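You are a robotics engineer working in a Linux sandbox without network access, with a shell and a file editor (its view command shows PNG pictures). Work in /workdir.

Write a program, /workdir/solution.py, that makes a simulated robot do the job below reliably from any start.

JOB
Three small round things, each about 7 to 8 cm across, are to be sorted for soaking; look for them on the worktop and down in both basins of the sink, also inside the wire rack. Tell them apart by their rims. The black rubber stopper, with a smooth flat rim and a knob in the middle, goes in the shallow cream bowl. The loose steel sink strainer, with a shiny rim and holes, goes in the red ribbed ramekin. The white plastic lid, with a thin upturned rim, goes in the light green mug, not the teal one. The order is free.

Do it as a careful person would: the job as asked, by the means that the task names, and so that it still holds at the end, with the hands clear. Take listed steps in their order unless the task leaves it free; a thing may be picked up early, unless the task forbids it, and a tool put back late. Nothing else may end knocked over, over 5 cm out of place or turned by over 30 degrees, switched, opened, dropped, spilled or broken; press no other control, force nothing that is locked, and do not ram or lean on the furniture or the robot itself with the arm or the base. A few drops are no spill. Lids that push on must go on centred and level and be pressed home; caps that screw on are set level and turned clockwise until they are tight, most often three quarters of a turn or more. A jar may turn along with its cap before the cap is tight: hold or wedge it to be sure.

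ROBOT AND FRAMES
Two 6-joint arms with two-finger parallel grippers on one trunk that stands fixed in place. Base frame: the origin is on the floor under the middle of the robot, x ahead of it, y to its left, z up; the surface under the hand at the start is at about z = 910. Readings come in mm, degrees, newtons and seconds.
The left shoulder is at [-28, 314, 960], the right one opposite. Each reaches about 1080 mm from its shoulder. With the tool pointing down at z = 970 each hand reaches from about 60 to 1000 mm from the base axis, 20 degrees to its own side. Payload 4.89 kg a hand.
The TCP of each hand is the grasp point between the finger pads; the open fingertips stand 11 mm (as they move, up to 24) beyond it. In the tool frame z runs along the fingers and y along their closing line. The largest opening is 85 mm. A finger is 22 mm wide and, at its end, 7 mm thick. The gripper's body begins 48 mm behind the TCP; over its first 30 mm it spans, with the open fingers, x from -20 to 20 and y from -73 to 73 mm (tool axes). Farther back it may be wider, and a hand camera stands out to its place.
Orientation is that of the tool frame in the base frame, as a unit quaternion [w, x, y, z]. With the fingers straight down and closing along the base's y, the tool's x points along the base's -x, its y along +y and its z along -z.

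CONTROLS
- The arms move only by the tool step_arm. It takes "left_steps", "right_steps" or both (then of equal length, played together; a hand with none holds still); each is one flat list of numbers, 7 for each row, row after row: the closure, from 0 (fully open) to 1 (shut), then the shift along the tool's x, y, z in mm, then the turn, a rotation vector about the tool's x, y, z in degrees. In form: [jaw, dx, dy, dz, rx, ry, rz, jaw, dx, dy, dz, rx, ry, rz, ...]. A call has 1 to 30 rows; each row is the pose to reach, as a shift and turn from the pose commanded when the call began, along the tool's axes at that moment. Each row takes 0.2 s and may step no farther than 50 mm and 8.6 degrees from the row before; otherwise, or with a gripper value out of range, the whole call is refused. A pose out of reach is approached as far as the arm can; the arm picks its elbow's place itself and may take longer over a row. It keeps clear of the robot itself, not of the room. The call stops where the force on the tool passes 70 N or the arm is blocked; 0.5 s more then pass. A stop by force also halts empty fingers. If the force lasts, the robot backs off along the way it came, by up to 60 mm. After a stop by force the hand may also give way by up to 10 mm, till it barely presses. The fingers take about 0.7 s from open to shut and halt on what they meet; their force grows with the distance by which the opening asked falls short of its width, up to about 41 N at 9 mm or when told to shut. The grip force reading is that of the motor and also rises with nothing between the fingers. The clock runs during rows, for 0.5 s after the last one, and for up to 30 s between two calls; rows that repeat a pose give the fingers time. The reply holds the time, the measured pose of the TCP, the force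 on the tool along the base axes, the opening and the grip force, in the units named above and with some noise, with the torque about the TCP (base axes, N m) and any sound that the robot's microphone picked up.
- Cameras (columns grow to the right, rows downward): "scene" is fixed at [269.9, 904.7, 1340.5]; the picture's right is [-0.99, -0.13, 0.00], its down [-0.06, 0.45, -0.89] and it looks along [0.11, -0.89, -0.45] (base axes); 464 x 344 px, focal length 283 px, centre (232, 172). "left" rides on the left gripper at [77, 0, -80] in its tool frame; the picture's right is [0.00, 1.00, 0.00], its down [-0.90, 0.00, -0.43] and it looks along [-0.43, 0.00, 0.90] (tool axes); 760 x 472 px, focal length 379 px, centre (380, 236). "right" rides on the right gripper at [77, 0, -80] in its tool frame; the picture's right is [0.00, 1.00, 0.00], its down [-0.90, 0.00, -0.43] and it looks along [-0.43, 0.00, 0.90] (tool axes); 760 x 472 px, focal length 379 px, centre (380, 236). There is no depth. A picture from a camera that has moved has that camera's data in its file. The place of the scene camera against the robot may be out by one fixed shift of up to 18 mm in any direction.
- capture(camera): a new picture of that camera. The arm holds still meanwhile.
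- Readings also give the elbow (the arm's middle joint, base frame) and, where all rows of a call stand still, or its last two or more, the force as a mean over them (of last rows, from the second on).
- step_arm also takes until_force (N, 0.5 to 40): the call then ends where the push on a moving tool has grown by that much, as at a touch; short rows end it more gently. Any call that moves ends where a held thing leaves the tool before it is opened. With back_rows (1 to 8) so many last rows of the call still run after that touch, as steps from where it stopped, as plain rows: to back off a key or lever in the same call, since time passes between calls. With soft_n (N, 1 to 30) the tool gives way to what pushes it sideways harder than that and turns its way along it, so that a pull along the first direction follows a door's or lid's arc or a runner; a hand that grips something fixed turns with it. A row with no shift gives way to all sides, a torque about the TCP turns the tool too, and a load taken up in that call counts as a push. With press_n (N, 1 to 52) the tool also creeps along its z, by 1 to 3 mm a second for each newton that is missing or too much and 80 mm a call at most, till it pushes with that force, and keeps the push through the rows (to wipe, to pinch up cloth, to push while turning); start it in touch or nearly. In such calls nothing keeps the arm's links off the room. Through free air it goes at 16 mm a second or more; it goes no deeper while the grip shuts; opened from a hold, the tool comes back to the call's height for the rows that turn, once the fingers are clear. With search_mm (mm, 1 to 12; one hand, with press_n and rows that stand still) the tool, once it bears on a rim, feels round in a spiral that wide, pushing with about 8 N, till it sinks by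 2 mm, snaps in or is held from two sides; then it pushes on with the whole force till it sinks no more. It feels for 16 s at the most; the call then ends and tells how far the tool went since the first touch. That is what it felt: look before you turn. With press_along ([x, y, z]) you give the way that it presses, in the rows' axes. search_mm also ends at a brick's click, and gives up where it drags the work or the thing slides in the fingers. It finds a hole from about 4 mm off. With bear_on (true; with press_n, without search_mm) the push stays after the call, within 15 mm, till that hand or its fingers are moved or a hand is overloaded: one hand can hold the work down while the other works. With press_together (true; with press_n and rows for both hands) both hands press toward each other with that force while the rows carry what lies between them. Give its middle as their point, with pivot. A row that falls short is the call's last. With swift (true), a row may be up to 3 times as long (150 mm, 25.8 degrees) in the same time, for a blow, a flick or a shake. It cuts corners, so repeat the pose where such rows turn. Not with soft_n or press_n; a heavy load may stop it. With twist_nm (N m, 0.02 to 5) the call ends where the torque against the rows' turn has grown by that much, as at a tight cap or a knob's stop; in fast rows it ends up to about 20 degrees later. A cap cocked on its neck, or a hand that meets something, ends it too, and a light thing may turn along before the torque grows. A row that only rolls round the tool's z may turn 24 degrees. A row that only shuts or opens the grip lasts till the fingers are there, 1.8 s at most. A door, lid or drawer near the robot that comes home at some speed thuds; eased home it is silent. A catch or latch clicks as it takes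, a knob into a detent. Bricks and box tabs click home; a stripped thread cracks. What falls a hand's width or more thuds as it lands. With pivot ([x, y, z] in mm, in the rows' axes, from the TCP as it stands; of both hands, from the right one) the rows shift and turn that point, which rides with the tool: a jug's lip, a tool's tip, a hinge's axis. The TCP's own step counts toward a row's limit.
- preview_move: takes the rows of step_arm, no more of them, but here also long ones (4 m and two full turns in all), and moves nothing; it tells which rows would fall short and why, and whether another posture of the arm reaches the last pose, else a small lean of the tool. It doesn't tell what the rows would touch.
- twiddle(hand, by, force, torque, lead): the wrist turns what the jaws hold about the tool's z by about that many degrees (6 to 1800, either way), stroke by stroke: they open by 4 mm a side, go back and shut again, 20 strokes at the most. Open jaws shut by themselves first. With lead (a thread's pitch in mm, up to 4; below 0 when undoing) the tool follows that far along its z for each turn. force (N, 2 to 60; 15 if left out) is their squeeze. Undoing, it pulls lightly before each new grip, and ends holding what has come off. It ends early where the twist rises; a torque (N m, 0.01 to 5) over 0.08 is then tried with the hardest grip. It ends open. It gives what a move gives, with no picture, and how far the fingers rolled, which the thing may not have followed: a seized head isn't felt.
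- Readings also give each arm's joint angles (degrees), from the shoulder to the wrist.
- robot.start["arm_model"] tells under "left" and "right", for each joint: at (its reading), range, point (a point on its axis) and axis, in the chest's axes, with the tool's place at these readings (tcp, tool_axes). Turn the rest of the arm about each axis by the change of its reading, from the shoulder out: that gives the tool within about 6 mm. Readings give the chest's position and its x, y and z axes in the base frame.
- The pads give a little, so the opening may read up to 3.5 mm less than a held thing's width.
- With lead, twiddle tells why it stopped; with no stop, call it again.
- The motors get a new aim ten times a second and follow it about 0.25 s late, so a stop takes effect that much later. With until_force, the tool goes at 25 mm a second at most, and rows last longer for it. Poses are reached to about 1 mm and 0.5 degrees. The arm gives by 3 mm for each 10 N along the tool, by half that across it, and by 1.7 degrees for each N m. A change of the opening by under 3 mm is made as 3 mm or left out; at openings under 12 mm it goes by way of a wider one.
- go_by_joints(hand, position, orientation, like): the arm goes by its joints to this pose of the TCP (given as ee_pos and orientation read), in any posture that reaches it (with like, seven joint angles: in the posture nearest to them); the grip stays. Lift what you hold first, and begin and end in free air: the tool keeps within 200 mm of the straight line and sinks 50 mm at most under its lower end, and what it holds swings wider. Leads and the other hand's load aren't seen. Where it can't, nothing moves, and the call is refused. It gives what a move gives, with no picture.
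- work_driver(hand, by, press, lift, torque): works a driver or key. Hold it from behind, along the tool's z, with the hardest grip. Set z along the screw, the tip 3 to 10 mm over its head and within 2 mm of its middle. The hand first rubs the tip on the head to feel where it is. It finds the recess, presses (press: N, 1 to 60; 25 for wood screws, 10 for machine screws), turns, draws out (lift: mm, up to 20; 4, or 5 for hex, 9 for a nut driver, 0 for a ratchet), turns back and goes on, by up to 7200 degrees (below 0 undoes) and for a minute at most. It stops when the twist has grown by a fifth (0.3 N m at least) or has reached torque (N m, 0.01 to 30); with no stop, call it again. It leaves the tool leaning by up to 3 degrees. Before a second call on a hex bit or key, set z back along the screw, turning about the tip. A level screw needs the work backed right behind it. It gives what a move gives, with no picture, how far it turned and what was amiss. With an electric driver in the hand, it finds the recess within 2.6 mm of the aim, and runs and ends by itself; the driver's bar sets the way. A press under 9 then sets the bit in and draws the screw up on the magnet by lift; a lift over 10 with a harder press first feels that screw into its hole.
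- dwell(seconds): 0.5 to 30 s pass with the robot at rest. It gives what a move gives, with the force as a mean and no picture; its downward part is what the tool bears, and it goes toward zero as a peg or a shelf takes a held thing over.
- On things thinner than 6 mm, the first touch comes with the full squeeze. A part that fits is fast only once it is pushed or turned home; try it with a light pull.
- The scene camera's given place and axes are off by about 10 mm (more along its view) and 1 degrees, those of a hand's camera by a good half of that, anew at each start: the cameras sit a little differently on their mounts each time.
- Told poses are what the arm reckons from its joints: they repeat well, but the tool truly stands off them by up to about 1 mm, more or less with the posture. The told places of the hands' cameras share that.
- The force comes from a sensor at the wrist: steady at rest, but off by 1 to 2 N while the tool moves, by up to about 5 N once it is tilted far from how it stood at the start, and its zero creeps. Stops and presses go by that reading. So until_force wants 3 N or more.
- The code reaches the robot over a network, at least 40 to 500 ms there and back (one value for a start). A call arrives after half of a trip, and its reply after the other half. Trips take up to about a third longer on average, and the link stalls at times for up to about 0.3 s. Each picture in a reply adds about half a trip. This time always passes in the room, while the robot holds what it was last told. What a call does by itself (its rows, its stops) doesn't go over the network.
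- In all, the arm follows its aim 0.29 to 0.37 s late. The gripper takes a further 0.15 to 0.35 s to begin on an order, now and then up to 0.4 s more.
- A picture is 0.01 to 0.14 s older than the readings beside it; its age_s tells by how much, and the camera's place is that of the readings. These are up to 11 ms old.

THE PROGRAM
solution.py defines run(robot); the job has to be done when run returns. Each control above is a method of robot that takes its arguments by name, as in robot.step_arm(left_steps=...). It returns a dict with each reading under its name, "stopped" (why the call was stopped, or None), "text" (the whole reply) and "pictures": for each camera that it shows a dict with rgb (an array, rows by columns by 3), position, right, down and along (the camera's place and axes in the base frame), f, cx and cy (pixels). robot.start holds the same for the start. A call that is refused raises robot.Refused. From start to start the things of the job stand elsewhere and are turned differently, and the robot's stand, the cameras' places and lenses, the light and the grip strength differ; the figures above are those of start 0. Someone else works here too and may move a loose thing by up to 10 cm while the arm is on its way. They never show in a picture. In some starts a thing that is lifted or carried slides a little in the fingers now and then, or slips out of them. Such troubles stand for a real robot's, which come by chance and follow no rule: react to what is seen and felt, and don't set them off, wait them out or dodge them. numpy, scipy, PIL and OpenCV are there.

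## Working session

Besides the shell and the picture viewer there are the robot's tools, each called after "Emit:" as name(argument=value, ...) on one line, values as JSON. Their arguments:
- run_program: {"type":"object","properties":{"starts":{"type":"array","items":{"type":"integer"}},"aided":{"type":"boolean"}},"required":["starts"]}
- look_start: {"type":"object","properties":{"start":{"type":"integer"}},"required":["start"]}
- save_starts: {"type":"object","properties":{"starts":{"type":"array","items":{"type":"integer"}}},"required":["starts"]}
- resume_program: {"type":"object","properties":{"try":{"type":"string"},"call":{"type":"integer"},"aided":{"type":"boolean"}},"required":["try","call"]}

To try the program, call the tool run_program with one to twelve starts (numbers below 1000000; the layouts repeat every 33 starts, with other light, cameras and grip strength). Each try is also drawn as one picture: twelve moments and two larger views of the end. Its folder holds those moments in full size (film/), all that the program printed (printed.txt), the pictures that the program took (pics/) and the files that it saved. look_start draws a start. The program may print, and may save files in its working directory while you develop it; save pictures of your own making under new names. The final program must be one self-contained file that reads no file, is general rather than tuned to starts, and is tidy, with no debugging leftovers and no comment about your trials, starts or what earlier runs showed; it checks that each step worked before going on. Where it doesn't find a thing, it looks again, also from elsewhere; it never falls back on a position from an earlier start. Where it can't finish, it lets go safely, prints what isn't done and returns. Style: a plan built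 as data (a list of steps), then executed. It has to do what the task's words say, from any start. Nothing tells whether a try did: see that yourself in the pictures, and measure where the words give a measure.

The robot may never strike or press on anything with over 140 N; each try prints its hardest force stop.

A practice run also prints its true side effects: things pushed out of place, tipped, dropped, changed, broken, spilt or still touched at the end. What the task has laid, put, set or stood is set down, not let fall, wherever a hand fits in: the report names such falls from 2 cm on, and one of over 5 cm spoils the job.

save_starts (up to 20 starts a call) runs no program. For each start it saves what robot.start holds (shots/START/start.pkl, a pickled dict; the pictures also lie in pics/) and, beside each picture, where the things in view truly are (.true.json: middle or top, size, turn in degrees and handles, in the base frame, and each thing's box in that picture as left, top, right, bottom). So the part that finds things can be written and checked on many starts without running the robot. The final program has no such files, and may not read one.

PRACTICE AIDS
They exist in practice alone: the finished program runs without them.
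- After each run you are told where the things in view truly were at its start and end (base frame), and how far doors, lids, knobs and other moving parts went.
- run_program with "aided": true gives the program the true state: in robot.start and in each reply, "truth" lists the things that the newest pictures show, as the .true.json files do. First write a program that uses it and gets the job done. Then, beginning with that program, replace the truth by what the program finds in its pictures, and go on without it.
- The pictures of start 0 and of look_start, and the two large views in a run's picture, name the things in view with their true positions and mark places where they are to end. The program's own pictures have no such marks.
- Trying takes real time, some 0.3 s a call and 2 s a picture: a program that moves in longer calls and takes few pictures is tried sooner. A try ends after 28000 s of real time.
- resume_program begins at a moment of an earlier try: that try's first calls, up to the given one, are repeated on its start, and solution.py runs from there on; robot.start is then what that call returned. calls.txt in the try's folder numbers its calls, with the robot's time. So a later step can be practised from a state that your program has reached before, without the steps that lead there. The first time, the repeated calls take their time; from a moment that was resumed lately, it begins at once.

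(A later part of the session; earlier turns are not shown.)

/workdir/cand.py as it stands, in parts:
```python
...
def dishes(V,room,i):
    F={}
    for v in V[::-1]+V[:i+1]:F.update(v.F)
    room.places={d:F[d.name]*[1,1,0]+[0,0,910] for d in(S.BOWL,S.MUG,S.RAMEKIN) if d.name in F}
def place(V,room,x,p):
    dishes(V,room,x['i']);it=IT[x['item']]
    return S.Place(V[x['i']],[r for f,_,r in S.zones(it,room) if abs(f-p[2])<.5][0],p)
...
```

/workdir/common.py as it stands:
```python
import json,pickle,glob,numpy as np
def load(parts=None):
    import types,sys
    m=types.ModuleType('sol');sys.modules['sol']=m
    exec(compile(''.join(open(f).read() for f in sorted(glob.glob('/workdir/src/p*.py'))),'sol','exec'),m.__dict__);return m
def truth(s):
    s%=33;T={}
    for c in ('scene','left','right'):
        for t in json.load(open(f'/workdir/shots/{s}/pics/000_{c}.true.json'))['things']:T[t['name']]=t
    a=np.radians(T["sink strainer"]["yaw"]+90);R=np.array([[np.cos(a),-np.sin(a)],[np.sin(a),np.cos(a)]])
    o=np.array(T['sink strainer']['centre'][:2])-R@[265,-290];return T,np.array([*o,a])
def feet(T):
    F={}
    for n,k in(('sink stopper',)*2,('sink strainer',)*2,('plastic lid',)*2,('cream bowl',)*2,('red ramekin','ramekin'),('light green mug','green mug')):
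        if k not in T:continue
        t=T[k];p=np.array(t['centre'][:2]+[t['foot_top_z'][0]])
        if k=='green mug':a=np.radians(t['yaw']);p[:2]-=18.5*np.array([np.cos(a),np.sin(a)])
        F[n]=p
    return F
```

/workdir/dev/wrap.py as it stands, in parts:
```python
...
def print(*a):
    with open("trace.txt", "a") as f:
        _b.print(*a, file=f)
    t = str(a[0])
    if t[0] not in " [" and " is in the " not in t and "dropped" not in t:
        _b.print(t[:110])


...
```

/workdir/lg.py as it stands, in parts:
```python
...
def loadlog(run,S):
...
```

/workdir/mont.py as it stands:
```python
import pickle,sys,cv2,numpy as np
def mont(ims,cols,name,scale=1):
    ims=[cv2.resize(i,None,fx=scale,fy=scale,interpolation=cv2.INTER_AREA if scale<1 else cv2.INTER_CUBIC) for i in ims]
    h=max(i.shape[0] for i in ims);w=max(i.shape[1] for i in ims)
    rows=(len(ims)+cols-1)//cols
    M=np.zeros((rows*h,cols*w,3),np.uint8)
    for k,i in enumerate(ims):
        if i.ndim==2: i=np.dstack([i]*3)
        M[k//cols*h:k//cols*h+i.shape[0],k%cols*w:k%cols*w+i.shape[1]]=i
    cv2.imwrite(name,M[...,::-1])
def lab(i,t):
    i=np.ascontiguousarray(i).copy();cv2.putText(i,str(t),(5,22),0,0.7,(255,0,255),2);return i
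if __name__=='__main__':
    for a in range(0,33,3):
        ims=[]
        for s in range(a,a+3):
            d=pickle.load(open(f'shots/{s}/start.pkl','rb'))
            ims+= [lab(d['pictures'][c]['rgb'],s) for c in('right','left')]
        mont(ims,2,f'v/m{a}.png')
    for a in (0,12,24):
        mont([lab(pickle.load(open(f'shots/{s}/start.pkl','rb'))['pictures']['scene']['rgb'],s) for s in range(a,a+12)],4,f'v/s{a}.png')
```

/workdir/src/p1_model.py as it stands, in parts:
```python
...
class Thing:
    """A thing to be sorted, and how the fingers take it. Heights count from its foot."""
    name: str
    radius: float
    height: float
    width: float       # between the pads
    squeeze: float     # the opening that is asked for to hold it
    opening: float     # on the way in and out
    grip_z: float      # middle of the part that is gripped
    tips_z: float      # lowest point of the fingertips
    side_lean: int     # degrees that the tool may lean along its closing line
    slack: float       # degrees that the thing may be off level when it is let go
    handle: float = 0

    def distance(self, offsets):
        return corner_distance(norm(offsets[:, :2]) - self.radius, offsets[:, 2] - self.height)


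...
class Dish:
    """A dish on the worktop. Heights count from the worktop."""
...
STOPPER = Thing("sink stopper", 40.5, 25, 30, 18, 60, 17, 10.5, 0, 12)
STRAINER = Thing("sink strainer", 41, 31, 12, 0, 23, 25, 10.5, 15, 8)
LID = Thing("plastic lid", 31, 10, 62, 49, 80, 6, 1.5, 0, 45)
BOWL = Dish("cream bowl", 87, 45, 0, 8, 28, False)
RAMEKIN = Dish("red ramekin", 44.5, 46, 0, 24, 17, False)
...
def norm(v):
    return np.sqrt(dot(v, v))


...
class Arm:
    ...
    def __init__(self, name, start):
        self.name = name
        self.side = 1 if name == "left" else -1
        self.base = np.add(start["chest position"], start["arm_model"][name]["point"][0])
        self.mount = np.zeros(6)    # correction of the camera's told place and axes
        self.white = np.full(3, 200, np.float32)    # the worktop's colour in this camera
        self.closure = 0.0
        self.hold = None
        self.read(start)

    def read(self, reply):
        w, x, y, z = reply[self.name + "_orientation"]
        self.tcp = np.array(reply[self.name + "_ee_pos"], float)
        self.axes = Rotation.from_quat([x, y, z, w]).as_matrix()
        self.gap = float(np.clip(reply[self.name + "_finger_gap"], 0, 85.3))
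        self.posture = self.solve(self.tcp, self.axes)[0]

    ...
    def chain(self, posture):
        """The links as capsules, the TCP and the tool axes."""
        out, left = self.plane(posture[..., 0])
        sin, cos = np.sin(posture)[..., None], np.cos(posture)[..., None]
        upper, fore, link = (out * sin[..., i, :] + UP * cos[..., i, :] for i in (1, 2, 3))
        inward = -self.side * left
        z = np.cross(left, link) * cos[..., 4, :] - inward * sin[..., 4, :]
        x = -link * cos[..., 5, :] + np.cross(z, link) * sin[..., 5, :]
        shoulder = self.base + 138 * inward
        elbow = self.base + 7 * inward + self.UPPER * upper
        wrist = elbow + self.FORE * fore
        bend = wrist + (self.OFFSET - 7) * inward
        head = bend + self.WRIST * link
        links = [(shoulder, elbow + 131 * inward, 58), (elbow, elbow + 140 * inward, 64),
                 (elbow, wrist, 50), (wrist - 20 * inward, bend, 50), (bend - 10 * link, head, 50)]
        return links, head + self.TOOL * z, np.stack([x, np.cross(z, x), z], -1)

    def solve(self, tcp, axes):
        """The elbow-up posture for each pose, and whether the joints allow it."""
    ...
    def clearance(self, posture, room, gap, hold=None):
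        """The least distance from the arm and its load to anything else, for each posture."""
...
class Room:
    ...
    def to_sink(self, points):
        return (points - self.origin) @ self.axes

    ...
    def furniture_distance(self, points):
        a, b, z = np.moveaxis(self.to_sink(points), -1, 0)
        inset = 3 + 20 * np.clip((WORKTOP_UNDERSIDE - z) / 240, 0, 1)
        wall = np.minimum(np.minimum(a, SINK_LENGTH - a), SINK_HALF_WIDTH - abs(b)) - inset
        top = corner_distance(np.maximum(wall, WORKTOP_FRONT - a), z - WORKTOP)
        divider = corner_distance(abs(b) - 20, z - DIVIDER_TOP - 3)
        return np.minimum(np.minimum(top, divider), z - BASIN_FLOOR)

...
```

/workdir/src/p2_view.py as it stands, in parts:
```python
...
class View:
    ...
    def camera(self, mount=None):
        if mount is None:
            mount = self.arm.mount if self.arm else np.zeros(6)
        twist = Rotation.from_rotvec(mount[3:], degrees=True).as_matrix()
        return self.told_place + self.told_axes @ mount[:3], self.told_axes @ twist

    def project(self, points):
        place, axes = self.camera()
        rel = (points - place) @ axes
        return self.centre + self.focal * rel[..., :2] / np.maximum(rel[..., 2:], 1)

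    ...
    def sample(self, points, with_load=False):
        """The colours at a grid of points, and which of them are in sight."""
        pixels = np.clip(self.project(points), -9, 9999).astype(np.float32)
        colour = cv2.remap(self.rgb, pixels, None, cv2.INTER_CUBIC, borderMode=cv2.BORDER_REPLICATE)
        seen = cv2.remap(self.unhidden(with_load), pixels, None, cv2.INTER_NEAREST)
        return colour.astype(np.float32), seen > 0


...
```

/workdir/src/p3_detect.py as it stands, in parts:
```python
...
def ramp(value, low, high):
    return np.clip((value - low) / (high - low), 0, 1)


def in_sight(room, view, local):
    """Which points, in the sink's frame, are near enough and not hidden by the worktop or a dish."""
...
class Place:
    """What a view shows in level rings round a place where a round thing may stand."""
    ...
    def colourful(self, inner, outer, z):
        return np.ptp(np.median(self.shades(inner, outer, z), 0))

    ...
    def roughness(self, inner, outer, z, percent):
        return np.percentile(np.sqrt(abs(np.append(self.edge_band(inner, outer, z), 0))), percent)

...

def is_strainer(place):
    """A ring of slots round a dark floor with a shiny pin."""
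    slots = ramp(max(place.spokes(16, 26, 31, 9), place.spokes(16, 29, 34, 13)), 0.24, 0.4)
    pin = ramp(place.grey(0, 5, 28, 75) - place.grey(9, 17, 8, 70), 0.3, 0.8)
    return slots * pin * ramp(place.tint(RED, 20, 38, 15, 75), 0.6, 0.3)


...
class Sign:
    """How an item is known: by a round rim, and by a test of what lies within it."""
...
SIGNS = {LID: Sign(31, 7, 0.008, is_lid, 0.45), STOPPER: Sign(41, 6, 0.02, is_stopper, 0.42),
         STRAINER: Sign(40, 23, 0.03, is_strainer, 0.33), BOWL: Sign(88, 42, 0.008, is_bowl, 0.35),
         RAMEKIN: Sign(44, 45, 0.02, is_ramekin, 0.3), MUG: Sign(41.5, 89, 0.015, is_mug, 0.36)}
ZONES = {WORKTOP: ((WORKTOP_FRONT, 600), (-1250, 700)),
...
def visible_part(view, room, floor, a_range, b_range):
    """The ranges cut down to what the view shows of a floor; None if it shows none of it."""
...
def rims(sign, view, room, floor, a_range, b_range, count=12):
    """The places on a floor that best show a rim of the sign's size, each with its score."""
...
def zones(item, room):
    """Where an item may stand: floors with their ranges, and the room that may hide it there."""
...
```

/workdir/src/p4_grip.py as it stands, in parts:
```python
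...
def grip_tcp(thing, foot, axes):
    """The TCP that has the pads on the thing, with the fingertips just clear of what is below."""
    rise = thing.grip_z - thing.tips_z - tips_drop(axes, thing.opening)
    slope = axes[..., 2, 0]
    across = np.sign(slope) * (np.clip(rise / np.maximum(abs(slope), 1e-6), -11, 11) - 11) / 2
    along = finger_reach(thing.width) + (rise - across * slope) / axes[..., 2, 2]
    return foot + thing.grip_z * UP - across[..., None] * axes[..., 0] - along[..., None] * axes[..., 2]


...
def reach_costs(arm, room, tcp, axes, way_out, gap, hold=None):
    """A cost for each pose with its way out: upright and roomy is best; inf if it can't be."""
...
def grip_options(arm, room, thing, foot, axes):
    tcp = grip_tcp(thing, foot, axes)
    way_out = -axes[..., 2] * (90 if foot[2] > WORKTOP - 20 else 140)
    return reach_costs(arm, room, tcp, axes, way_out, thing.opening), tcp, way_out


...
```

Emit:
run_program(starts=[22,23,10,7,17,4], aided=true)

```text
start 22: the program ran to its end; ended at 528 s after 166 calls; force stops 0; side effects: none; picture: runs/014_start22/film.png
truly, at the start (base frame, mm): sink stopper middle [749.0, 313.0, 650.0], turned -40.0 degrees; cream bowl middle [806.0, -389.0, 932.0], turned 80.0 degrees; sink strainer middle [787.0, -77.0, 671.0], turned -90.0 degrees; ramekin middle [491.0, -530.0, 933.0], turned -41.0 degrees; plastic lid middle [436.0, -18.0, 915.0], turned 19.0 degrees; green mug middle [745.0, -601.0, 955.0], turned -121.0 degrees
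truly, at the end (base frame, mm): sink stopper middle [806.0, -389.0, 929.0], turned -66.0 degrees; cream bowl middle [806.0, -389.0, 932.0], turned 80.0 degrees; sink strainer middle [491.0, -531.0, 951.0], turned -138.0 degrees; ramekin middle [491.0, -530.0, 933.0], turned -41.0 degrees; green mug middle [745.0, -601.0, 955.0], turned -121.0 degrees
truly, parts that move: tap lever turns from 0 (shut) to 30 (open) degrees: -0 at the start, -0 to -0 on the way, -0 at the end; tap spout turns from 0 (shut) to 60 (open) degrees: 0 at the start, 0 to 0 on the way, 0 at the end; soap pump slides from 0 (shut) to 13 (open) mm: -0 at the start, -0 to -0 on the way, -0 at the end; grinding plate turns from 0 (shut) to 360 (open) degrees: 0 at the start, 0 to 0 on the way, 0 at the end; disposer button slides from 0 (shut) to 5 (open) mm: -0 at the start, -0 to -0 on the way, -0 at the end
the plastic lid slipped out of the fingers
the sink stopper slipped out of the fingers
[(True, 1.8, 0), (True, 1.8, 0), (True, 1.9, 2)]

start 23: the program ran to its end; ended at 744 s after 223 calls; force stops 0; side effects: strainer was dropped, not set down; picture: runs/014_start23/film.png
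truly, at the start (base frame, mm): sink stopper middle [501.0, 358.0, 650.0], turned 51.0 degrees; cream bowl middle [550.0, -227.0, 932.0], turned -90.0 degrees; sink strainer middle [637.0, -27.0, 671.0], turned -90.0 degrees; ramekin middle [328.0, -473.0, 933.0], turned 101.0 degrees; plastic lid middle [340.0, -74.0, 915.0], turned -58.0 degrees; green mug middle [509.0, -434.0, 955.0], turned 111.0 degrees; juice glass middle [800.0, -510.0, 956.0], turned -90.0 degrees
truly, at the end (base frame, mm): sink stopper middle [551.0, -226.0, 929.0], turned 10.0 degrees; cream bowl middle [550.0, -227.0, 932.0], turned -90.0 degrees; sink strainer middle [676.0, -22.0, 666.0], turned 84.0 degrees; ramekin middle [328.0, -473.0, 933.0], turned 101.0 degrees; plastic lid middle [517.0, -450.0, 922.0], turned -132.0 degrees; green mug middle [509.0, -434.0, 955.0], turned 111.0 degrees
truly, parts that move: tap lever turns from 0 (shut) to 30 (open) degrees: -0 at the start, -0 to -0 on the way, -0 at the end; temperature collar turns from 0 (shut) to 90 (open) degrees: -0 at the start, -0 to -0 on the way, -0 at the end; tap spout turns from 0 (shut) to 60 (open) degrees: 0 at the start, 0 to 0 on the way, 0 at the end; grinding plate turns from 0 (shut) to 360 (open) degrees: 0 at the start, 0 to 0 on the way, 0 at the end; disposer button slides from 0 (shut) to 5 (open) mm: -0 at the start, -0 to -0 on the way, -0 at the end; soap pump slides from 0 (shut) to 13 (open) mm: -0 at the start, -0 to -0 on the way, -0 at the end
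the plastic lid slipped out of the fingers
sort: the sink strainer is nowhere to be seen
the sink strainer is NOT in the red ramekin
[(True, 1.8, 0), (True, 1.6, 0), (False, 0.2, 176)]

start 10: the program ran to its end; ended at 1208 s after 212 calls; force stops 0; side effects: none; picture: runs/014_start10/film.png
truly, at the start (base frame, mm): sink stopper middle [703.0, 441.0, 650.0], turned 128.0 degrees; cream bowl middle [653.0, -298.0, 932.0], turned 45.0 degrees; sink strainer middle [787.0, -27.0, 671.0], turned -90.0 degrees; ramekin middle [559.0, -499.0, 933.0], turned 120.0 degrees; plastic lid middle [444.0, -96.0, 915.0], turned 57.0 degrees; green mug middle [865.0, -297.0, 955.0], turned -8.0 degrees
truly, at the end (base frame, mm): sink stopper middle [659.0, -298.0, 929.0], turned -51.0 degrees; cream bowl middle [653.0, -298.0, 932.0], turned 45.0 degrees; sink strainer middle [802.0, -11.0, 671.0], turned -97.0 degrees; ramekin middle [559.0, -499.0, 933.0], turned 120.0 degrees; green mug middle [865.0, -297.0, 955.0], turned -8.0 degrees
truly, parts that move: dishwasher program dial turns from 0 (shut) to 240 (open) degrees: 0 at the start, 0 to 0 on the way, 0 at the end; tap lever turns from 0 (shut) to 30 (open) degrees: -0 at the start, -0 to -0 on the way, -0 at the end; tap spout turns from 0 (shut) to 60 (open) degrees: 0 at the start, 0 to 0 on the way, 0 at the end; soap pump slides from 0 (shut) to 13 (open) mm: -0 at the start, -0 to -0 on the way, -0 at the end; disposer button slides from 0 (shut) to 5 (open) mm: -0 at the start, -0 to -0 on the way, -0 at the end; grinding plate turns from 0 (shut) to 360 (open) degrees: 0 at the start, 0 to 0 on the way, 0 at the end
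the plastic lid slipped out of the fingers
the fingers missed the sink strainer
the fingers missed the sink strainer
the fingers missed the sink strainer
the fingers missed the sink strainer
the fingers missed the sink strainer
the fingers missed the sink strainer
the fingers missed the sink strainer
the fingers missed the sink strainer
the fingers missed the sink strainer
the fingers missed the sink strainer
the fingers missed the sink strainer
the fingers missed the sink strainer
the fingers missed the sink strainer
the fingers missed the sink strainer
the fingers missed the sink strainer
sort: the sink strainer would not go in
the sink strainer is NOT in the red ramekin
[(True, 1.6, 180), (True, 1.9, 0)]

start 7: the program ran to its end; ended at 852 s after 260 calls; force stops 0; side effects: none; picture: runs/014_start7/film.png
truly, at the start (base frame, mm): sink stopper middle [850.0, 426.0, 650.0], turned 153.0 degrees; cream bowl middle [780.0, -251.0, 932.0], turned 18.0 degrees; sink strainer middle [788.0, 23.0, 671.0], turned -90.0 degrees; ramekin middle [584.0, -531.0, 933.0], turned -64.0 degrees; plastic lid middle [498.0, -91.0, 915.0], turned 176.0 degrees; green mug middle [748.0, -605.0, 955.0], turned 114.0 degrees
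truly, at the end (base frame, mm): sink stopper middle [812.0, 396.0, 650.0], turned -96.0 degrees; cream bowl middle [780.0, -251.0, 932.0], turned 18.0 degrees; sink strainer middle [584.0, -532.0, 951.0], turned -131.0 degrees; ramekin middle [584.0, -532.0, 933.0], turned -63.0 degrees; green mug middle [748.0, -605.0, 955.0], turned 114.0 degrees
truly, parts that move: dishwasher program dial turns from 0 (shut) to 240 (open) degrees: 0 at the start, 0 to 0 on the way, 0 at the end; tap lever turns from 0 (shut) to 30 (open) degrees: -0 at the start, -0 to -0 on the way, -0 at the end; temperature collar turns from 0 (shut) to 90 (open) degrees: -0 at the start, -0 to -0 on the way, -0 at the end; tap spout turns from 0 (shut) to 60 (open) degrees: 0 at the start, 0 to 0 on the way, 0 at the end; soap pump slides from 0 (shut) to 13 (open) mm: -0 at the start, -0 to -0 on the way, -0 at the end; grinding plate turns from 0 (shut) to 360 (open) degrees: 0 at the start, 0 to 0 on the way, 0 at the end; disposer button slides from 0 (shut) to 5 (open) mm: -0 at the start, -0 to -0 on the way, -0 at the end
the plastic lid slipped out of the fingers
the plastic lid slipped out of the fingers
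sort: the sink stopper is nowhere to be seen
the sink stopper is NOT in the cream bowl
[(True, 1.4, 0), (False, 0.3, 180), (True, 1.9, 2)]

start 17: the program ran to its end; ended at 663 s after 212 calls; force stops 0; side effects: none; picture: runs/014_start17/film.png
truly, at the start (base frame, mm): sink stopper middle [828.0, 832.0, 650.0], turned 75.0 degrees; cream bowl middle [700.0, 28.0, 932.0], turned -90.0 degrees; sink strainer middle [788.0, 223.0, 671.0], turned -90.0 degrees; ramekin middle [559.0, -181.0, 933.0], turned -75.0 degrees; plastic lid middle [481.0, 251.0, 915.0], turned -14.0 degrees; green mug middle [923.0, -149.0, 955.0], turned 11.0 degrees
truly, at the end (base frame, mm): sink stopper middle [700.0, 26.0, 929.0], turned -23.0 degrees; cream bowl middle [700.0, 28.0, 932.0], turned -90.0 degrees; sink strainer middle [558.0, -183.0, 951.0], turned -135.0 degrees; ramekin middle [559.0, -182.0, 933.0], turned -75.0 degrees; green mug middle [923.0, -149.0, 955.0], turned 11.0 degrees
truly, parts that move: disposer button slides from 0 (shut) to 5 (open) mm: -0 at the start, -0 to -0 on the way, -0 at the end; tap lever turns from 0 (shut) to 30 (open) degrees: -0 at the start, -0 to -0 on the way, -0 at the end; temperature collar turns from 0 (shut) to 90 (open) degrees: -0 at the start, -0 to -0 on the way, -0 at the end; tap spout turns from 0 (shut) to 60 (open) degrees: 0 at the start, 0 to 0 on the way, 0 at the end; soap pump slides from 0 (shut) to 13 (open) mm: -0 at the start, -0 to -0 on the way, -0 at the end; grinding plate turns from 0 (shut) to 360 (open) degrees: 0 at the start, 0 to 0 on the way, 0 at the end
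[(True, 1.8, 180), (True, 1.5, 0), (True, 2.2, 3)]

start 4: the program ran to its end; ended at 807 s after 238 calls; force stops 0; side effects: none; picture: runs/014_start4/film.png
truly, at the start (base frame, mm): sink stopper middle [907.0, 462.0, 650.0], turned -156.0 degrees; cream bowl middle [798.0, -459.0, 932.0], turned -76.0 degrees; sink strainer middle [837.0, -77.0, 671.0], turned -90.0 degrees; ramekin middle [524.0, -696.0, 933.0], turned -152.0 degrees; plastic lid middle [491.0, -425.0, 915.0], turned -58.0 degrees; green mug middle [715.0, -711.0, 955.0], turned 151.0 degrees
truly, at the end (base frame, mm): sink stopper middle [762.0, 392.0, 650.0], turned 178.0 degrees; cream bowl middle [798.0, -459.0, 932.0], turned -76.0 degrees; sink strainer middle [523.0, -697.0, 951.0], turned -88.0 degrees; ramekin middle [524.0, -696.0, 933.0], turned -152.0 degrees; green mug middle [715.0, -711.0, 955.0], turned 151.0 degrees
truly, parts that move: dishwasher program dial turns from 0 (shut) to 240 (open) degrees: 0 at the start, 0 to 0 on the way, 0 at the end; tap lever turns from 0 (shut) to 30 (open) degrees: -0 at the start, -0 to -0 on the way, -0 at the end; temperature collar turns from 0 (shut) to 90 (open) degrees: -0 at the start, -0 to -0 on the way, -0 at the end; tap spout turns from 0 (shut) to 60 (open) degrees: 0 at the start, 0 to 0 on the way, 0 at the end; soap pump slides from 0 (shut) to 13 (open) mm: -0 at the start, -0 to -0 on the way, -0 at the end; grinding plate turns from 0 (shut) to 360 (open) degrees: 0 at the start, 0 to 0 on the way, 0 at the end
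the sink stopper is not where it was
the fingers missed the sink stopper
the fingers missed the sink stopper
the fingers missed the sink stopper
the fingers missed the sink stopper
the fingers missed the sink stopper
the fingers missed the sink stopper
the fingers missed the sink stopper
the fingers missed the sink stopper
the fingers missed the sink stopper
the fingers missed the sink stopper
the fingers missed the sink stopper
the fingers missed the sink stopper
the fingers missed the sink stopper
sort: the sink stopper would not go in
the sink stopper is NOT in the cream bowl
[(True, 1.5, 0), (False, 0.5, 180), (True, 2.1, 2)]
```

```bash
cd /workdir && for s in 22 23 10 7 17 4; do echo == $s; grep -A3 -E "DROP sink|stopper slipped|strainer slipped" runs/014_start$s/trace.txt | grep -E "DROP|slipped|pic" | cut -c1-150 | sed 's/\[[^]]*\] err//'; done; grep -B7 -m2 "missed" runs/014_start10/trace.txt | cut -c1-180;  grep -B9 -m1 "missed" runs/014_start4/trace.txt | cut -c1-180
cat > t5.py <<'E'
from lg import *
S=load();I=[]
for r,n in(('014_start23','sink strainer'),('014_start10','sink strainer'),('014_start7','sink stopper'),('014_start4','sink stopper')):
    V,room,A,D=loadlog(r,S);T=[v for v in V if n in v.T][-1].T[n];c=np.array(T['centre']);print(T)
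    W=[v for v in V if n in v.T and S.norm(np.array(v.T[n]['centre'])-c)<3 and v.sample(c[None,None])[1].all() and S.in_sight(room,v,room.to_sink(c[None,None])).all()]
    W=sorted(W,key=lambda v:S.norm(v.camera()[0]-c));W=[W[0],W[len(W)//3],W[len(W)//2],W[-2]]
    for v in W:
        u=v.project(c).astype(int);k=int(379*85/S.norm(v.camera()[0]-c));im=cv2.getRectSubPix(v.rgb,(2*k,2*k),tuple(map(float,u)));im=(255*(im/max(np.percentile(im,98),50)).clip(0,1)**.7).astype(np.uint8)
        I.append(lab(cv2.resize(im,(220,220),interpolation=cv2.INTER_CUBIC),f'{r[9:]}:{v.index}'))
mont(I,8,'v/a.png')
E
python3 t5.py
```

```text
== 22
  DROP sink stopper [ 71.  43. 925.]
      pic 27 sink stopper 0.85  [ 0.5 -2.5  0. ] at [112.  61. 638.] tilt 0
  DROP sink stopper [131.  95. 695.]
      pic 29 sink stopper 0.91  [-0.4 -1.9  0. ] at [130.  85. 638.] tilt 0
the sink stopper slipped out of the fingers
      pic 31 sink stopper 0.79  [-0.4  0.5  0. ] at [  21. -525.  910.] tilt 0
== 23
  DROP sink stopper [130.  93. 731.]
      pic 22 sink stopper 0.83  [-0.5  1.5  0. ] at [129.  89. 638.] tilt 0
  DROP sink strainer [ 291. -358.  965.]
== 10
  DROP sink stopper [ 118. -563. 1009.]
      pic 24 sink stopper 0.94  [-1.8 -0.7  3. ] at [ 107. -555.  915.] tilt 9
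  DROP sink strainer [ 280. -271.  793.]
      pic 29 sink strainer 0.49  [ 0.9 -3.4  0. ] at [ 279. -276.  655.] tilt 0
== 7
  DROP sink stopper [283.  99. 770.]
  DROP sink strainer [ 266. -281.  759.]
      pic 75 sink strainer 0.60  [ 0.6 -2.7  0. ] at [ 265. -281.  655.] tilt 0
  DROP sink strainer [ 281. -275.  794.]
      pic 77 sink strainer 0.57  [ 2.6 -0.6  0. ] at [ 279. -275.  655.] tilt 0
== 17
  DROP sink stopper [303. 309. 672.]
      pic 40 sink stopper 0.84  [-0.7 -1.2  0. ] at [306. 317. 638.] tilt 0
  DROP sink stopper [-38. 103. 974.]
== 4
  DROP sink stopper [329. 234. 694.]
      pic 21 sink stopper 0.89  [ 0.  -1.3  0. ] at [334. 243. 638.] tilt 0
  DROP sink stopper [-32.  16. 968.]
      pic 24 sink stopper 0.48  [8.1 3.4 0. ] at [182. 167. 638.] tilt 180
  DROP sink strainer [ 261. -281.  842.]
      pic 47 sink strainer 0.51  [-1.4 -1.9  0. ] at [ 262. -277.  655.] tilt 0
[107 t402 cpu39] choose_leg ['sink strainer', 'red ramekin']  -> ('right', None)
[108 t435 cpu0] set_gap [] right tcp [830.4 -53.2 937.5] lean 16 gap 23.1 F [0.3, 0.6, 0.4] 
      pic 30 sink strainer 0.98 [803.  -14.2 655. ] err [ 1.  -3.2  0. ] at [ 279. -276.  655.] tilt 0
   call 112 STOPPED stopped in row 2 (right hand): the arm was blocked (forearm on something outside); the commanded pose is now the measured one 24.5 23.1
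[112 t457 cpu0] feel_towards [] right tcp [802.1   0.3 708.6] lean 29 gap 23.1 F [-1.1, 0.4, 0.5] aim [800.4  -5.7 696.1] -> True
[113 t458 cpu0] set_gap [] right tcp [802.1   0.4 708.6] lean 29 gap 23.1 F [-1.1, 0.4, 0.6] 
[114 t462 cpu6] take ['sink strainer'] right tcp [781.7  63.4 831.1] lean 29 gap 23.1 F [-0.8, 0.5, 0.1] -> raised
the fingers missed the sink strainer
[114 t462 cpu33] choose_leg ['sink strainer', 'red ramekin']  -> ('right', None)
[115 t494 cpu0] set_gap [] right tcp [781.7  63.2 831. ] lean 29 gap 23.1 F [-0.5, 0.4, 0.2] 
      pic 31 sink strainer 0.92 [803.3 -14.1 655. ] err [ 1.3 -3.1  0. ] at [ 279. -276.  655.] tilt 0
[118 t509 cpu0] feel_towards [] right tcp [802.9   1.5 707.4] lean 29 gap 23.1 F [-0.9, 0.6, 0.6] aim [800.6  -5.6 696.1] -> False
[119 t511 cpu0] set_gap [] right tcp [802.9   1.5 707.4] lean 29 gap 23.1 F [-1.0, 0.5, 0.4] 
[120 t514 cpu6] take ['sink strainer'] right tcp [781.1  60.6 818.1] lean 29 gap 23.1 F [-0.5, 0.5, 0.4] -> raised
the fingers missed the sink strainer
[97 t334 cpu1] search ['sink stopper']  
[97 t334 cpu1] choose_leg ['sink stopper', 'cream bowl']  -> ('left', array([ 598.9, -326.5,  910. ]))
[98 t337 cpu0] set_gap [] left tcp [805.4 392.8 919.9] lean 16 gap 60.4 F [-1.1, -0.1, 0.7] 
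      pic 33 sink stopper 0.40 [751.8 378.  638. ] err [-0.2 -3.   0. ] at [182. 167. 638.] tilt 180
[101 t350 cpu0] feel_towards [] left tcp [753.1 377.6 681.9] lean 5 gap 60.4 F [0.4, 0.1, 0.4] aim [752.3 378.1 673.1] -> True
   call 102 STOPPED stopped in row 1 (left hand): the held thing left the tool; the commanded pose is now the measured one 18.4 80.1
[102 t352 cpu0] set_gap [] left tcp [753.3 377.2 684.9] lean 5 gap 18.4 F [-0.6, 0.0, 2.1] 
[103 t354 cpu0] set_gap [] left tcp [753.5 377.2 684.1] lean 5 gap 60.4 F [0.0, -0.4, 0.6] 
[104 t358 cpu0] take ['sink stopper'] left tcp [760.2 366.7 823. ] lean 5 gap 60.4 F [0.0, -0.2, 0.1] -> raised
the fingers missed the sink stopper
{'name': 'sink strainer', 'centre': [676.0, -22.0, 666.0], 'size': [82.0, 78.0, 31.0], 'yaw': 84.0, 'tilt': 176, 'foot_top_z': [646.0, 686.0]}
{'name': 'sink strainer', 'centre': [802.0, -11.0, 671.0], 'size': [82.0, 78.0, 31.0], 'yaw': -97.0, 'tilt': 0, 'foot_top_z': [655.0, 686.0]}
{'name': 'sink stopper', 'centre': [812.0, 396.0, 650.0], 'size': [81.0, 81.0, 25.0], 'yaw': -96.0, 'tilt': 180, 'foot_top_z': [638.0, 663.0]}
{'name': 'sink stopper', 'centre': [762.0, 392.0, 650.0], 'size': [81.0, 81.0, 25.0], 'yaw': 178.0, 'tilt': 180, 'foot_top_z': [638.0, 663.0]}Traceback (most recent call last):
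  File "/workdir/t5.py", line 6, in <module>
    W=sorted(W,key=lambda v:S.norm(v.camera()[0]-c));W=[W[0],W[len(W)//3],W[len(W)//2],W[-2]]
                                                                                       ~^^^^
IndexError: list index out of range
```

View /workdir/v/a.png

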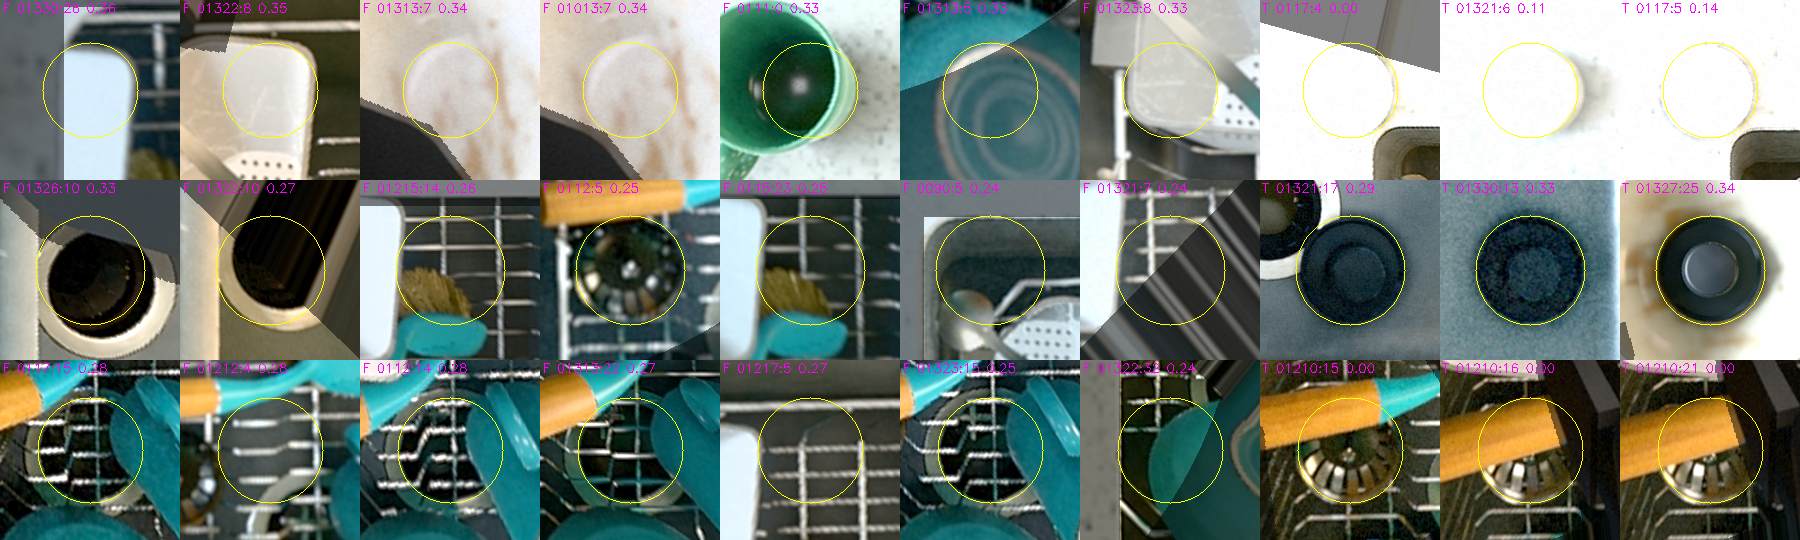

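```bash
cd /workdir && sed -i 's/W\[-2\]\]/W[-1]]/' t5.py && python3 t5.py >/dev/null; cat > t7.py <<'E'
from lg import *
import re
S=load();np.set_printoptions(precision=1,suppress=True)
def links(arm,room,tcp,axes):
    P=arm.solve(tcp,axes)[0];L,_,_=arm.chain(P);o=[]
    for a,b,r in L:
        p=np.linspace(a,b,60);d=room.furniture_distance(p)-r;o.append((round(d.min(),1),round(np.argmin(d)/59,2)))
    return [(float(a),float(b)) for a,b in o],np.degrees(P).round()
V,room,A,D=loadlog('014_start10',S);v=V[30]
print(room.sink*[1,1,57.3],truth(10)[1]*[1,1,57.3])
for t in([802.1,.3,708.6],[800.4,-5.7,696.1]):print(links(A['right'],room,np.array(t),v.tool),A['right'].clearance(A['right'].solve(np.array(t),v.tool)[0][None],room,23))
for r in sorted(glob.glob('runs/01[234]*/trace.txt')):
    r=r.split('/')[1];V,room,A,D=loadlog(r,S);txt=open(f'runs/{r}/trace.txt').read();seen=set()
    for m in re.finditer(r'pic (\d+) (sink \w+).*\n(?:.*STOPPED.*\n)?\[.*feel_towards \[\] (\w+) tcp \[(.*?)\]',txt):
        v=V[int(m[1])];t=np.array(m[4].split(),float);o,P=links(A[m[3]],room,t,v.tool)
        if min(x[0] for x in o[1:])<12 and m[2] not in seen:seen.add(m[2]);print(r,m[2],m[3],o)
E
python3 t7.py
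```

```text
[522.8 264.8  -0. ] [522. 263.   0.]
([(109.0, 0.98), (97.2, 0.0), (14.1, 0.8), (11.3, 0.0), (98.9, 0.0)], array([ 28.,  75., 111.,  96.,  28.,  48.])) [0.5]
([(108.4, 0.98), (97.1, 0.0), (3.0, 0.8), (2.1, 0.0), (95.5, 0.0)], array([ 28.,  75., 113.,  96.,  28.,  49.])) [0.2]
012_start15 sink stopper left [(126.9, 0.0), (235.2, 1.0), (10.9, 0.88), (23.1, 0.0), (42.7, 0.0)]
012_start17 sink stopper left [(103.4, 0.58), (148.0, 0.17), (11.3, 0.71), (14.2, 0.0), (78.7, 1.0)]
013_start23 sink stopper right [(83.5, 0.98), (71.3, 0.0), (36.1, 0.46), (15.4, 1.0), (9.3, 0.0)]
013_start30 sink stopper left [(79.7, 0.2), (233.1, 0.0), (24.9, 1.0), (10.2, 0.0), (51.8, 1.0)]
014_start10 sink strainer right [(109.0, 0.98), (97.2, 0.0), (14.1, 0.8), (11.3, 0.0), (98.9, 0.0)]
014_start17 sink stopper left [(102.7, 0.58), (146.6, 0.17), (11.9, 0.69), (13.6, 0.0), (78.4, 1.0)]
014_start22 sink stopper left [(133.4, 0.0), (264.5, 0.98), (8.5, 0.92), (14.1, 0.0), (31.6, 0.0)]
014_start23 sink stopper right [(84.5, 0.98), (72.2, 0.0), (36.0, 0.47), (14.3, 1.0), (8.1, 0.0)]
014_start4 sink stopper left [(134.1, 0.0), (163.8, 0.25), (31.5, 1.0), (11.7, 0.0), (120.3, 1.0)]
```

View /workdir/v/a.png

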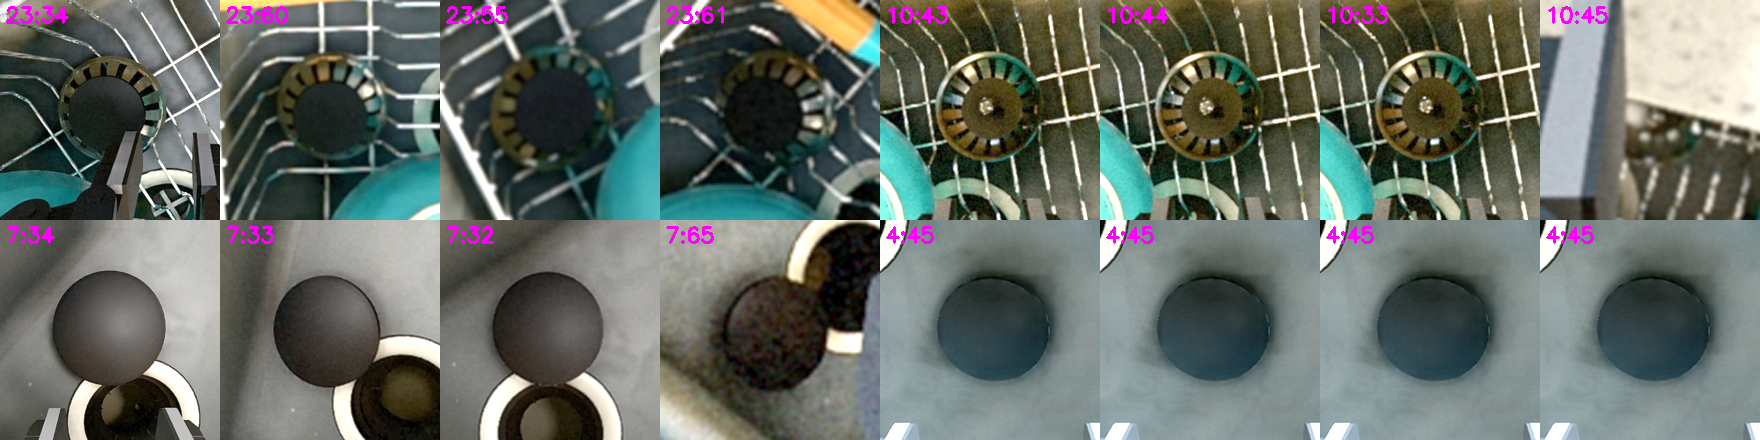

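```bash
cd /workdir && cat > t7.py <<'E'
from lg import *
S=load();np.set_printoptions(precision=0,suppress=True)
for r,i,h,t in(('014_start10',30,'right',[802.1,.3,708.6]),):
    V,room,A,D=loadlog(r,S);v=V[i];arm=A[h]
    P=arm.solve(np.array(t),v.tool)[0];L,_,_=arm.chain(P)
    for a,b,rad in L:print(room.to_sink(a),room.to_sink(b),rad)
    print({k:room.to_sink(p) for k,p in v.e['places'].items()})
    print(D['start']['arm_model']['right'])
E
python3 t7.py; grep -n "" runs/014_start10/calls.txt | sed -n 110,114p | cut -c1-300; ls runs/014_start10/film
```

```text
[-527. -564.  960.] [-166. -370. 1071.] 58
[-104. -485. 1071.] [-170. -362. 1071.] 64
[-104. -485. 1071.] [ 219. -312.  932.] 50
[ 228. -330.  932.] [ 159. -200.  932.] 50
[ 150. -205.  933.] [ 246. -153.  921.] 50
{'cream bowl': array([ 130., -564.,  910.]), 'light green mug': array([ 325., -560.,  910.]), 'red ramekin': array([  37., -767.,  910.]), 'sink strainer': array([ 280., -279.,  655.])}
{'at': [0.46, -16.53, 0.0, 77.55, 60.97, 90.01, 0.55], 'range': [[-170.0, 170.0], [-95.0, 112.0], [0.0, 0.0], [2.0, 164.0], [-66.0, 273.0], [-170.0, 170.0], [-175.0, 175.0]], 'point': [[60.0, -420.0, 0.0], [58.9, -282.0, 0.0], [58.9, -282.0, 0.0], [-61.0, -414.0, 407.4], [282.0, -411.2, 597.3], [281.0, -284.2, 597.3], [380.9, -283.5, 497.2]], 'axis': [[0.0, 0.0, 1.0], [-0.0079, 1.0, 0.0], [0.0, 0.0, 0.0], [-0.0079, 1.0, 0.0], [0.0079, -1.0, 0.0], [-1.0, -0.0079, 0.001], [-0.001, -0.0003, -1.0]], 'slides': [False, False, False, False, False, False, False], 'tcp': [380.7, -283.5, 355.2], 'tool_axes': [[-1.0, 0.0016, 0.001], [0.0016, 1.0, -0.0003], [-0.001, -0.0003, -1.0]]}
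110:110 445.1 s capture
111:111 455.2 s step_arm
112:112 456.7 s step_arm
113:113 458.4 s step_arm
114:114 462.2 s step_arm
00_0s.png
01_27s.png
02_67s.png
03_97s.png
04_156s.png
05_200s.png
06_287s.png
07_374s.png
08_494s.png
09_701s.png
10_1020s.png
11_1208s.png
```

View /workdir/runs/014_start10/film.png

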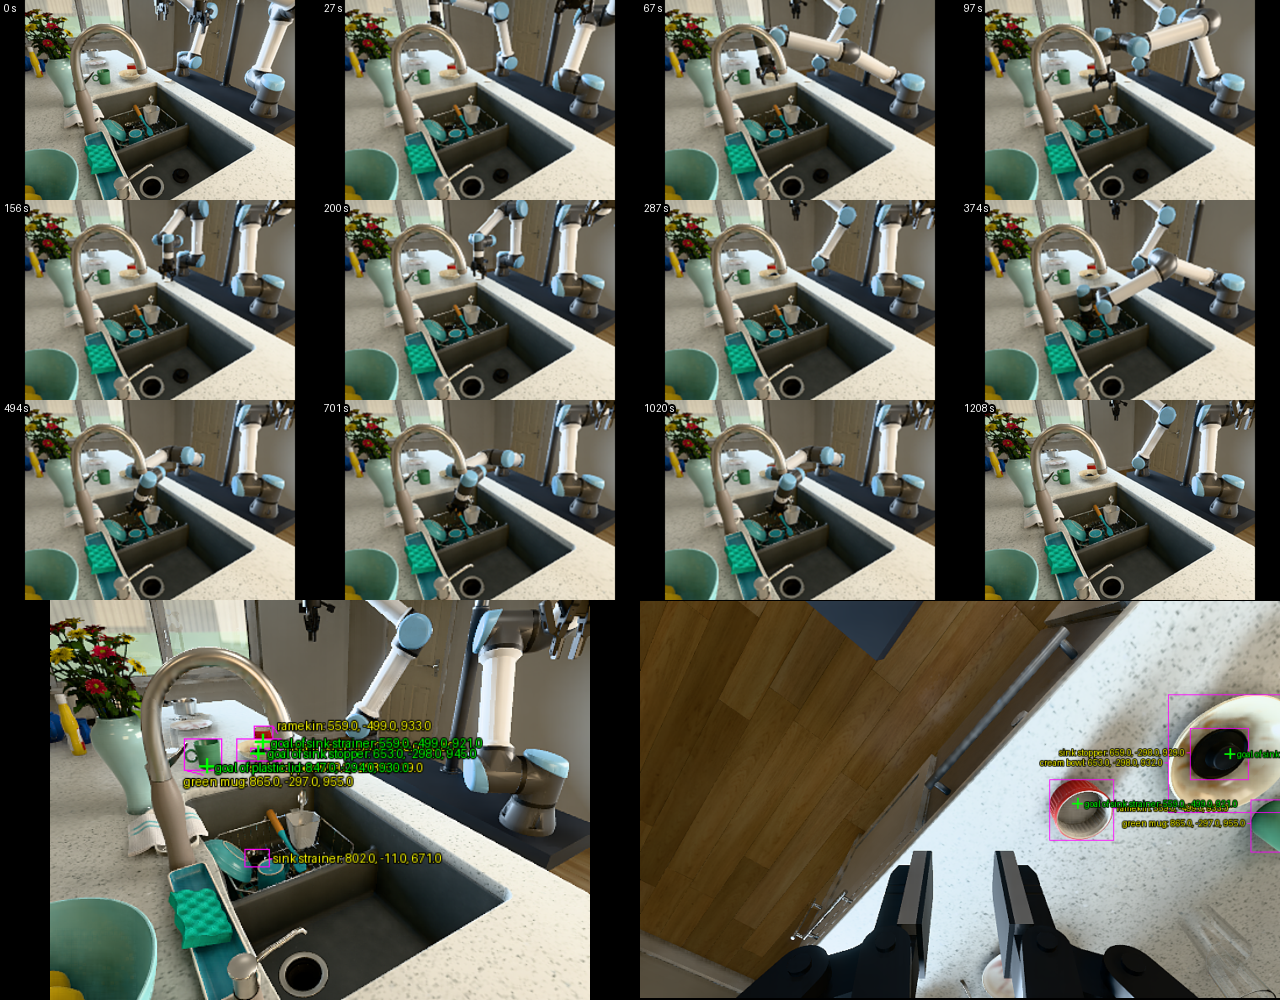

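```bash
cd /workdir && python3 - <<'E'
def sub(f,a,b):
    s=open(f).read();assert s.count(a)==1,(f,a,s.count(a));open(f,'w').write(s.replace(a,b))
f='src/p1_model.py'
sub(f,"(elbow, wrist, 50), (wrist - 20 * inward, bend, 50), (bend - 10 * link, head, 50)]","(elbow, wrist, 53), (wrist - 30 * inward, bend, 54), (bend - 10 * link, head, 52)]")
sub(f,'''    handle: float = 0

''','''    off_centre: float = 0    # how far beside its middle the pads take it
    handle: float = 0

''')
sub(f,'''STRAINER = Thing(''','''UPTURNED_STOPPER = Thing("upturned sink stopper", 40.5, 25, 79, 64, 85, 21, 11, 0, 15, 20)
STRAINER = Thing(''')
sub(f,'''BOWL = Dish(''','''UPTURNED = {STOPPER: UPTURNED_STOPPER}    # what a fall may make of a thing
BOWL = Dish(''')
sub(f,'''        self.closure = 0.0
''','''        self.misses = []            # tool poses in which the fingers got hold of nothing
        self.closure = 0.0
''')
f='src/p4_grip.py'
sub(f,'''    across = np.sign(slope) * (np.clip(rise / np.maximum(abs(slope), 1e-6), -11, 11) - 11) / 2
''','''    across = np.sign(slope) * (np.clip(rise / np.maximum(abs(slope), 1e-6), -11, 11) - 11) / 2
    if thing.off_centre:
        across = np.where(slope > 0.01, -1, 1) * thing.off_centre
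''')
sub(f,'''    return reach_costs(arm, room, tcp, axes, way_out, thing.opening), tcp, way_out
''','''    costs = reach_costs(arm, room, tcp, axes, way_out, thing.opening)
    for missed_tcp, missed_axes in arm.misses:
        costs += 40 * (norm(tcp - missed_tcp) < 15) * (np.sum(axes * missed_axes, (1, 2)) > 2.75)
    return costs, tcp, way_out
''')
f='src/p3_detect.py'
sub(f,'''def is_strainer(place):''','''def is_upturned_stopper(place):
    """A plain dark disc."""
    grey = place.grey(10, 37, 24)
    dark = ramp(grey, -0.7, -1.1) * ramp(grey - place.grey(45, 53, 24), -0.1, -0.35)
    plain = ramp(place.roughness(6, 35, 24, 95) * np.exp(grey), 0.02, 0.01)
    return dark * plain * ramp(place.colourful(0, 36, 24), 0.7, 0.45)


def is_strainer(place):''')
sub(f,'''MUG: Sign(41.5, 89, 0.015, is_mug, 0.36)}''','''MUG: Sign(41.5, 89, 0.015, is_mug, 0.36),
         UPTURNED_STOPPER: Sign(40.5, 23, 0.02, is_upturned_stopper, 0.42)}''')
E
cat > t5.py <<'E'
from cand import *
np.set_printoptions(precision=1,suppress=True);U=S.UPTURNED_STOPPER
def f(r):
    V,room,A,D=loadlog(r,S);o=[]
    for v in V:
        if v.hold or not v.T:continue
        dishes(V,room,v.index);t=v.F.get('sink stopper');up=t is not None and v.T['sink stopper']['tilt']>170
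        for floor,rg,rm in S.zones(U,room):
            rg=S.visible_part(v,rm,floor,*rg)
            if floor>900 and v.index%4:continue
            for s,p in S.rims(S.SIGNS[U],v,rm,floor,*rg) if rg else []:
                if s<.3:continue
                P=S.Place(v,rm,p);g=P.grey(10,37,24);near=t is not None and S.norm((p-t)[:2])<14
                o.append((r[9:],v.index,'UP' if near and up else 'st' if near else '--',round(s,2),round(g,2),round(g-P.grey(45,53,24),2),round(P.roughness(6,35,24,95)*np.exp(g),4),round(P.colourful(0,36,24),2),round(float(s*S.is_upturned_stopper(P)),2),round(S.norm(p-v.camera()[0])),str((p-t)[:2]) if near else str(room.to_sink(p).round())))
    return o
R=sum(Pool(2).map(f,['014_start7','014_start4','014_start23','013_start22'],1),[])
p=lambda r:print(*[x if isinstance(x,(str,int)) else round(float(x),3) for x in r])
U_=[r for r in R if r[2]=='UP']
for r in U_[::max(1,len(U_)//14)]:p(r)
print()
for r in sorted([r for r in R if r[2]!='UP'],key=lambda r:-np.nan_to_num(r[8]))[:14]:p(r)
E
python3 t5.py
```

```text
7 27 UP 0.8 -1.75 -0.75 0.009 0.15 0.8 365 [ 1.9 -1.1]
7 33 UP 0.79 -2.12 -0.99 0.008 0.14 0.79 319 [ 1.  -0.4]
7 36 UP 0.67 -2.49 -0.86 0.007 0.31 0.67 386 [ 0.5 -0.9]
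7 41 UP 0.47 -1.85 -0.99 0.031 0.34 0.0 454 [ 0.8 -2.2]
7 53 UP 0.76 -1.96 -0.85 0.011 0.14 0.7 376 [-1.  -0.9]
7 56 UP 0.78 -1.85 -0.81 0.012 0.16 0.65 362 [-0.7 -0.6]
7 60 UP 0.79 -1.44 -0.68 0.012 0.11 0.64 195 [ 1.5 -1.1]
7 73 UP 0.79 -1.41 -0.64 0.012 0.1 0.6 195 [ 1.4 -0.9]
4 24 UP 0.32 -2.86 -0.82 0.006 0.16 0.32 665 [ -7.1 -11.8]
4 27 UP 0.8 -2.39 -0.9 0.004 0.15 0.8 386 [-0.4 -0.5]
4 33 UP 0.76 -2.38 -0.9 0.003 0.3 0.76 273 [-0.4 -0.4]
4 36 UP 0.77 -2.46 -0.9 0.003 0.34 0.77 273 [-0.4 -0.6]
4 39 UP 0.73 -2.32 -0.89 0.003 0.37 0.73 273 [-0.2 -1. ]
4 42 UP 0.74 -2.44 -0.88 0.003 0.34 0.74 273 [-0.1 -0. ]
4 45 UP 0.73 -2.22 -0.84 0.004 0.32 0.73 275 [-0.2 -0.8]

4 24 -- 1.01 -3.38 -2.39 0.003 0.13 1.01 734 [313. 149. 638.]
4 13 -- 0.96 -3.34 -2.45 0.003 0.09 0.96 497 [322. 156. 638.]
4 21 -- 0.9 -3.2 -2.61 0.005 0.2 0.9 393 [331. 158. 638.]
4 32 -- 0.9 -3.34 -2.56 0.002 0.09 0.9 411 [322. 154. 638.]
4 27 -- 0.89 -3.24 -2.67 0.003 0.12 0.89 413 [322. 154. 638.]
22 82 -- 0.88 -2.89 -2.52 0.009 0.21 0.88 427 [317. 152. 638.]
22 11 -- 0.79 -3.15 -2.38 0.005 0.1 0.79 564 [332. 132. 638.]
22 13 -- 0.78 -3.11 -2.53 0.003 0.02 0.78 490 [321. 155. 638.]
22 66 -- 0.77 -3.18 -2.17 0.003 0.11 0.77 759 [318. 151. 638.]
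22 84 -- 0.76 -2.85 -2.51 0.009 0.43 0.76 363 [320. 152. 638.]
23 68 -- 0.74 -3.14 -2.39 0.004 0.04 0.74 766 [316. 149. 638.]
22 68 -- 0.71 -3.11 -2.54 0.005 0.1 0.71 428 [317. 159. 638.]
23 70 -- 0.74 -2.87 -2.71 0.011 0.32 0.7 363 [326. 153. 638.]
22 67 -- 0.7 -2.96 -2.66 0.008 0.35 0.7 383 [330. 159. 638.]
```

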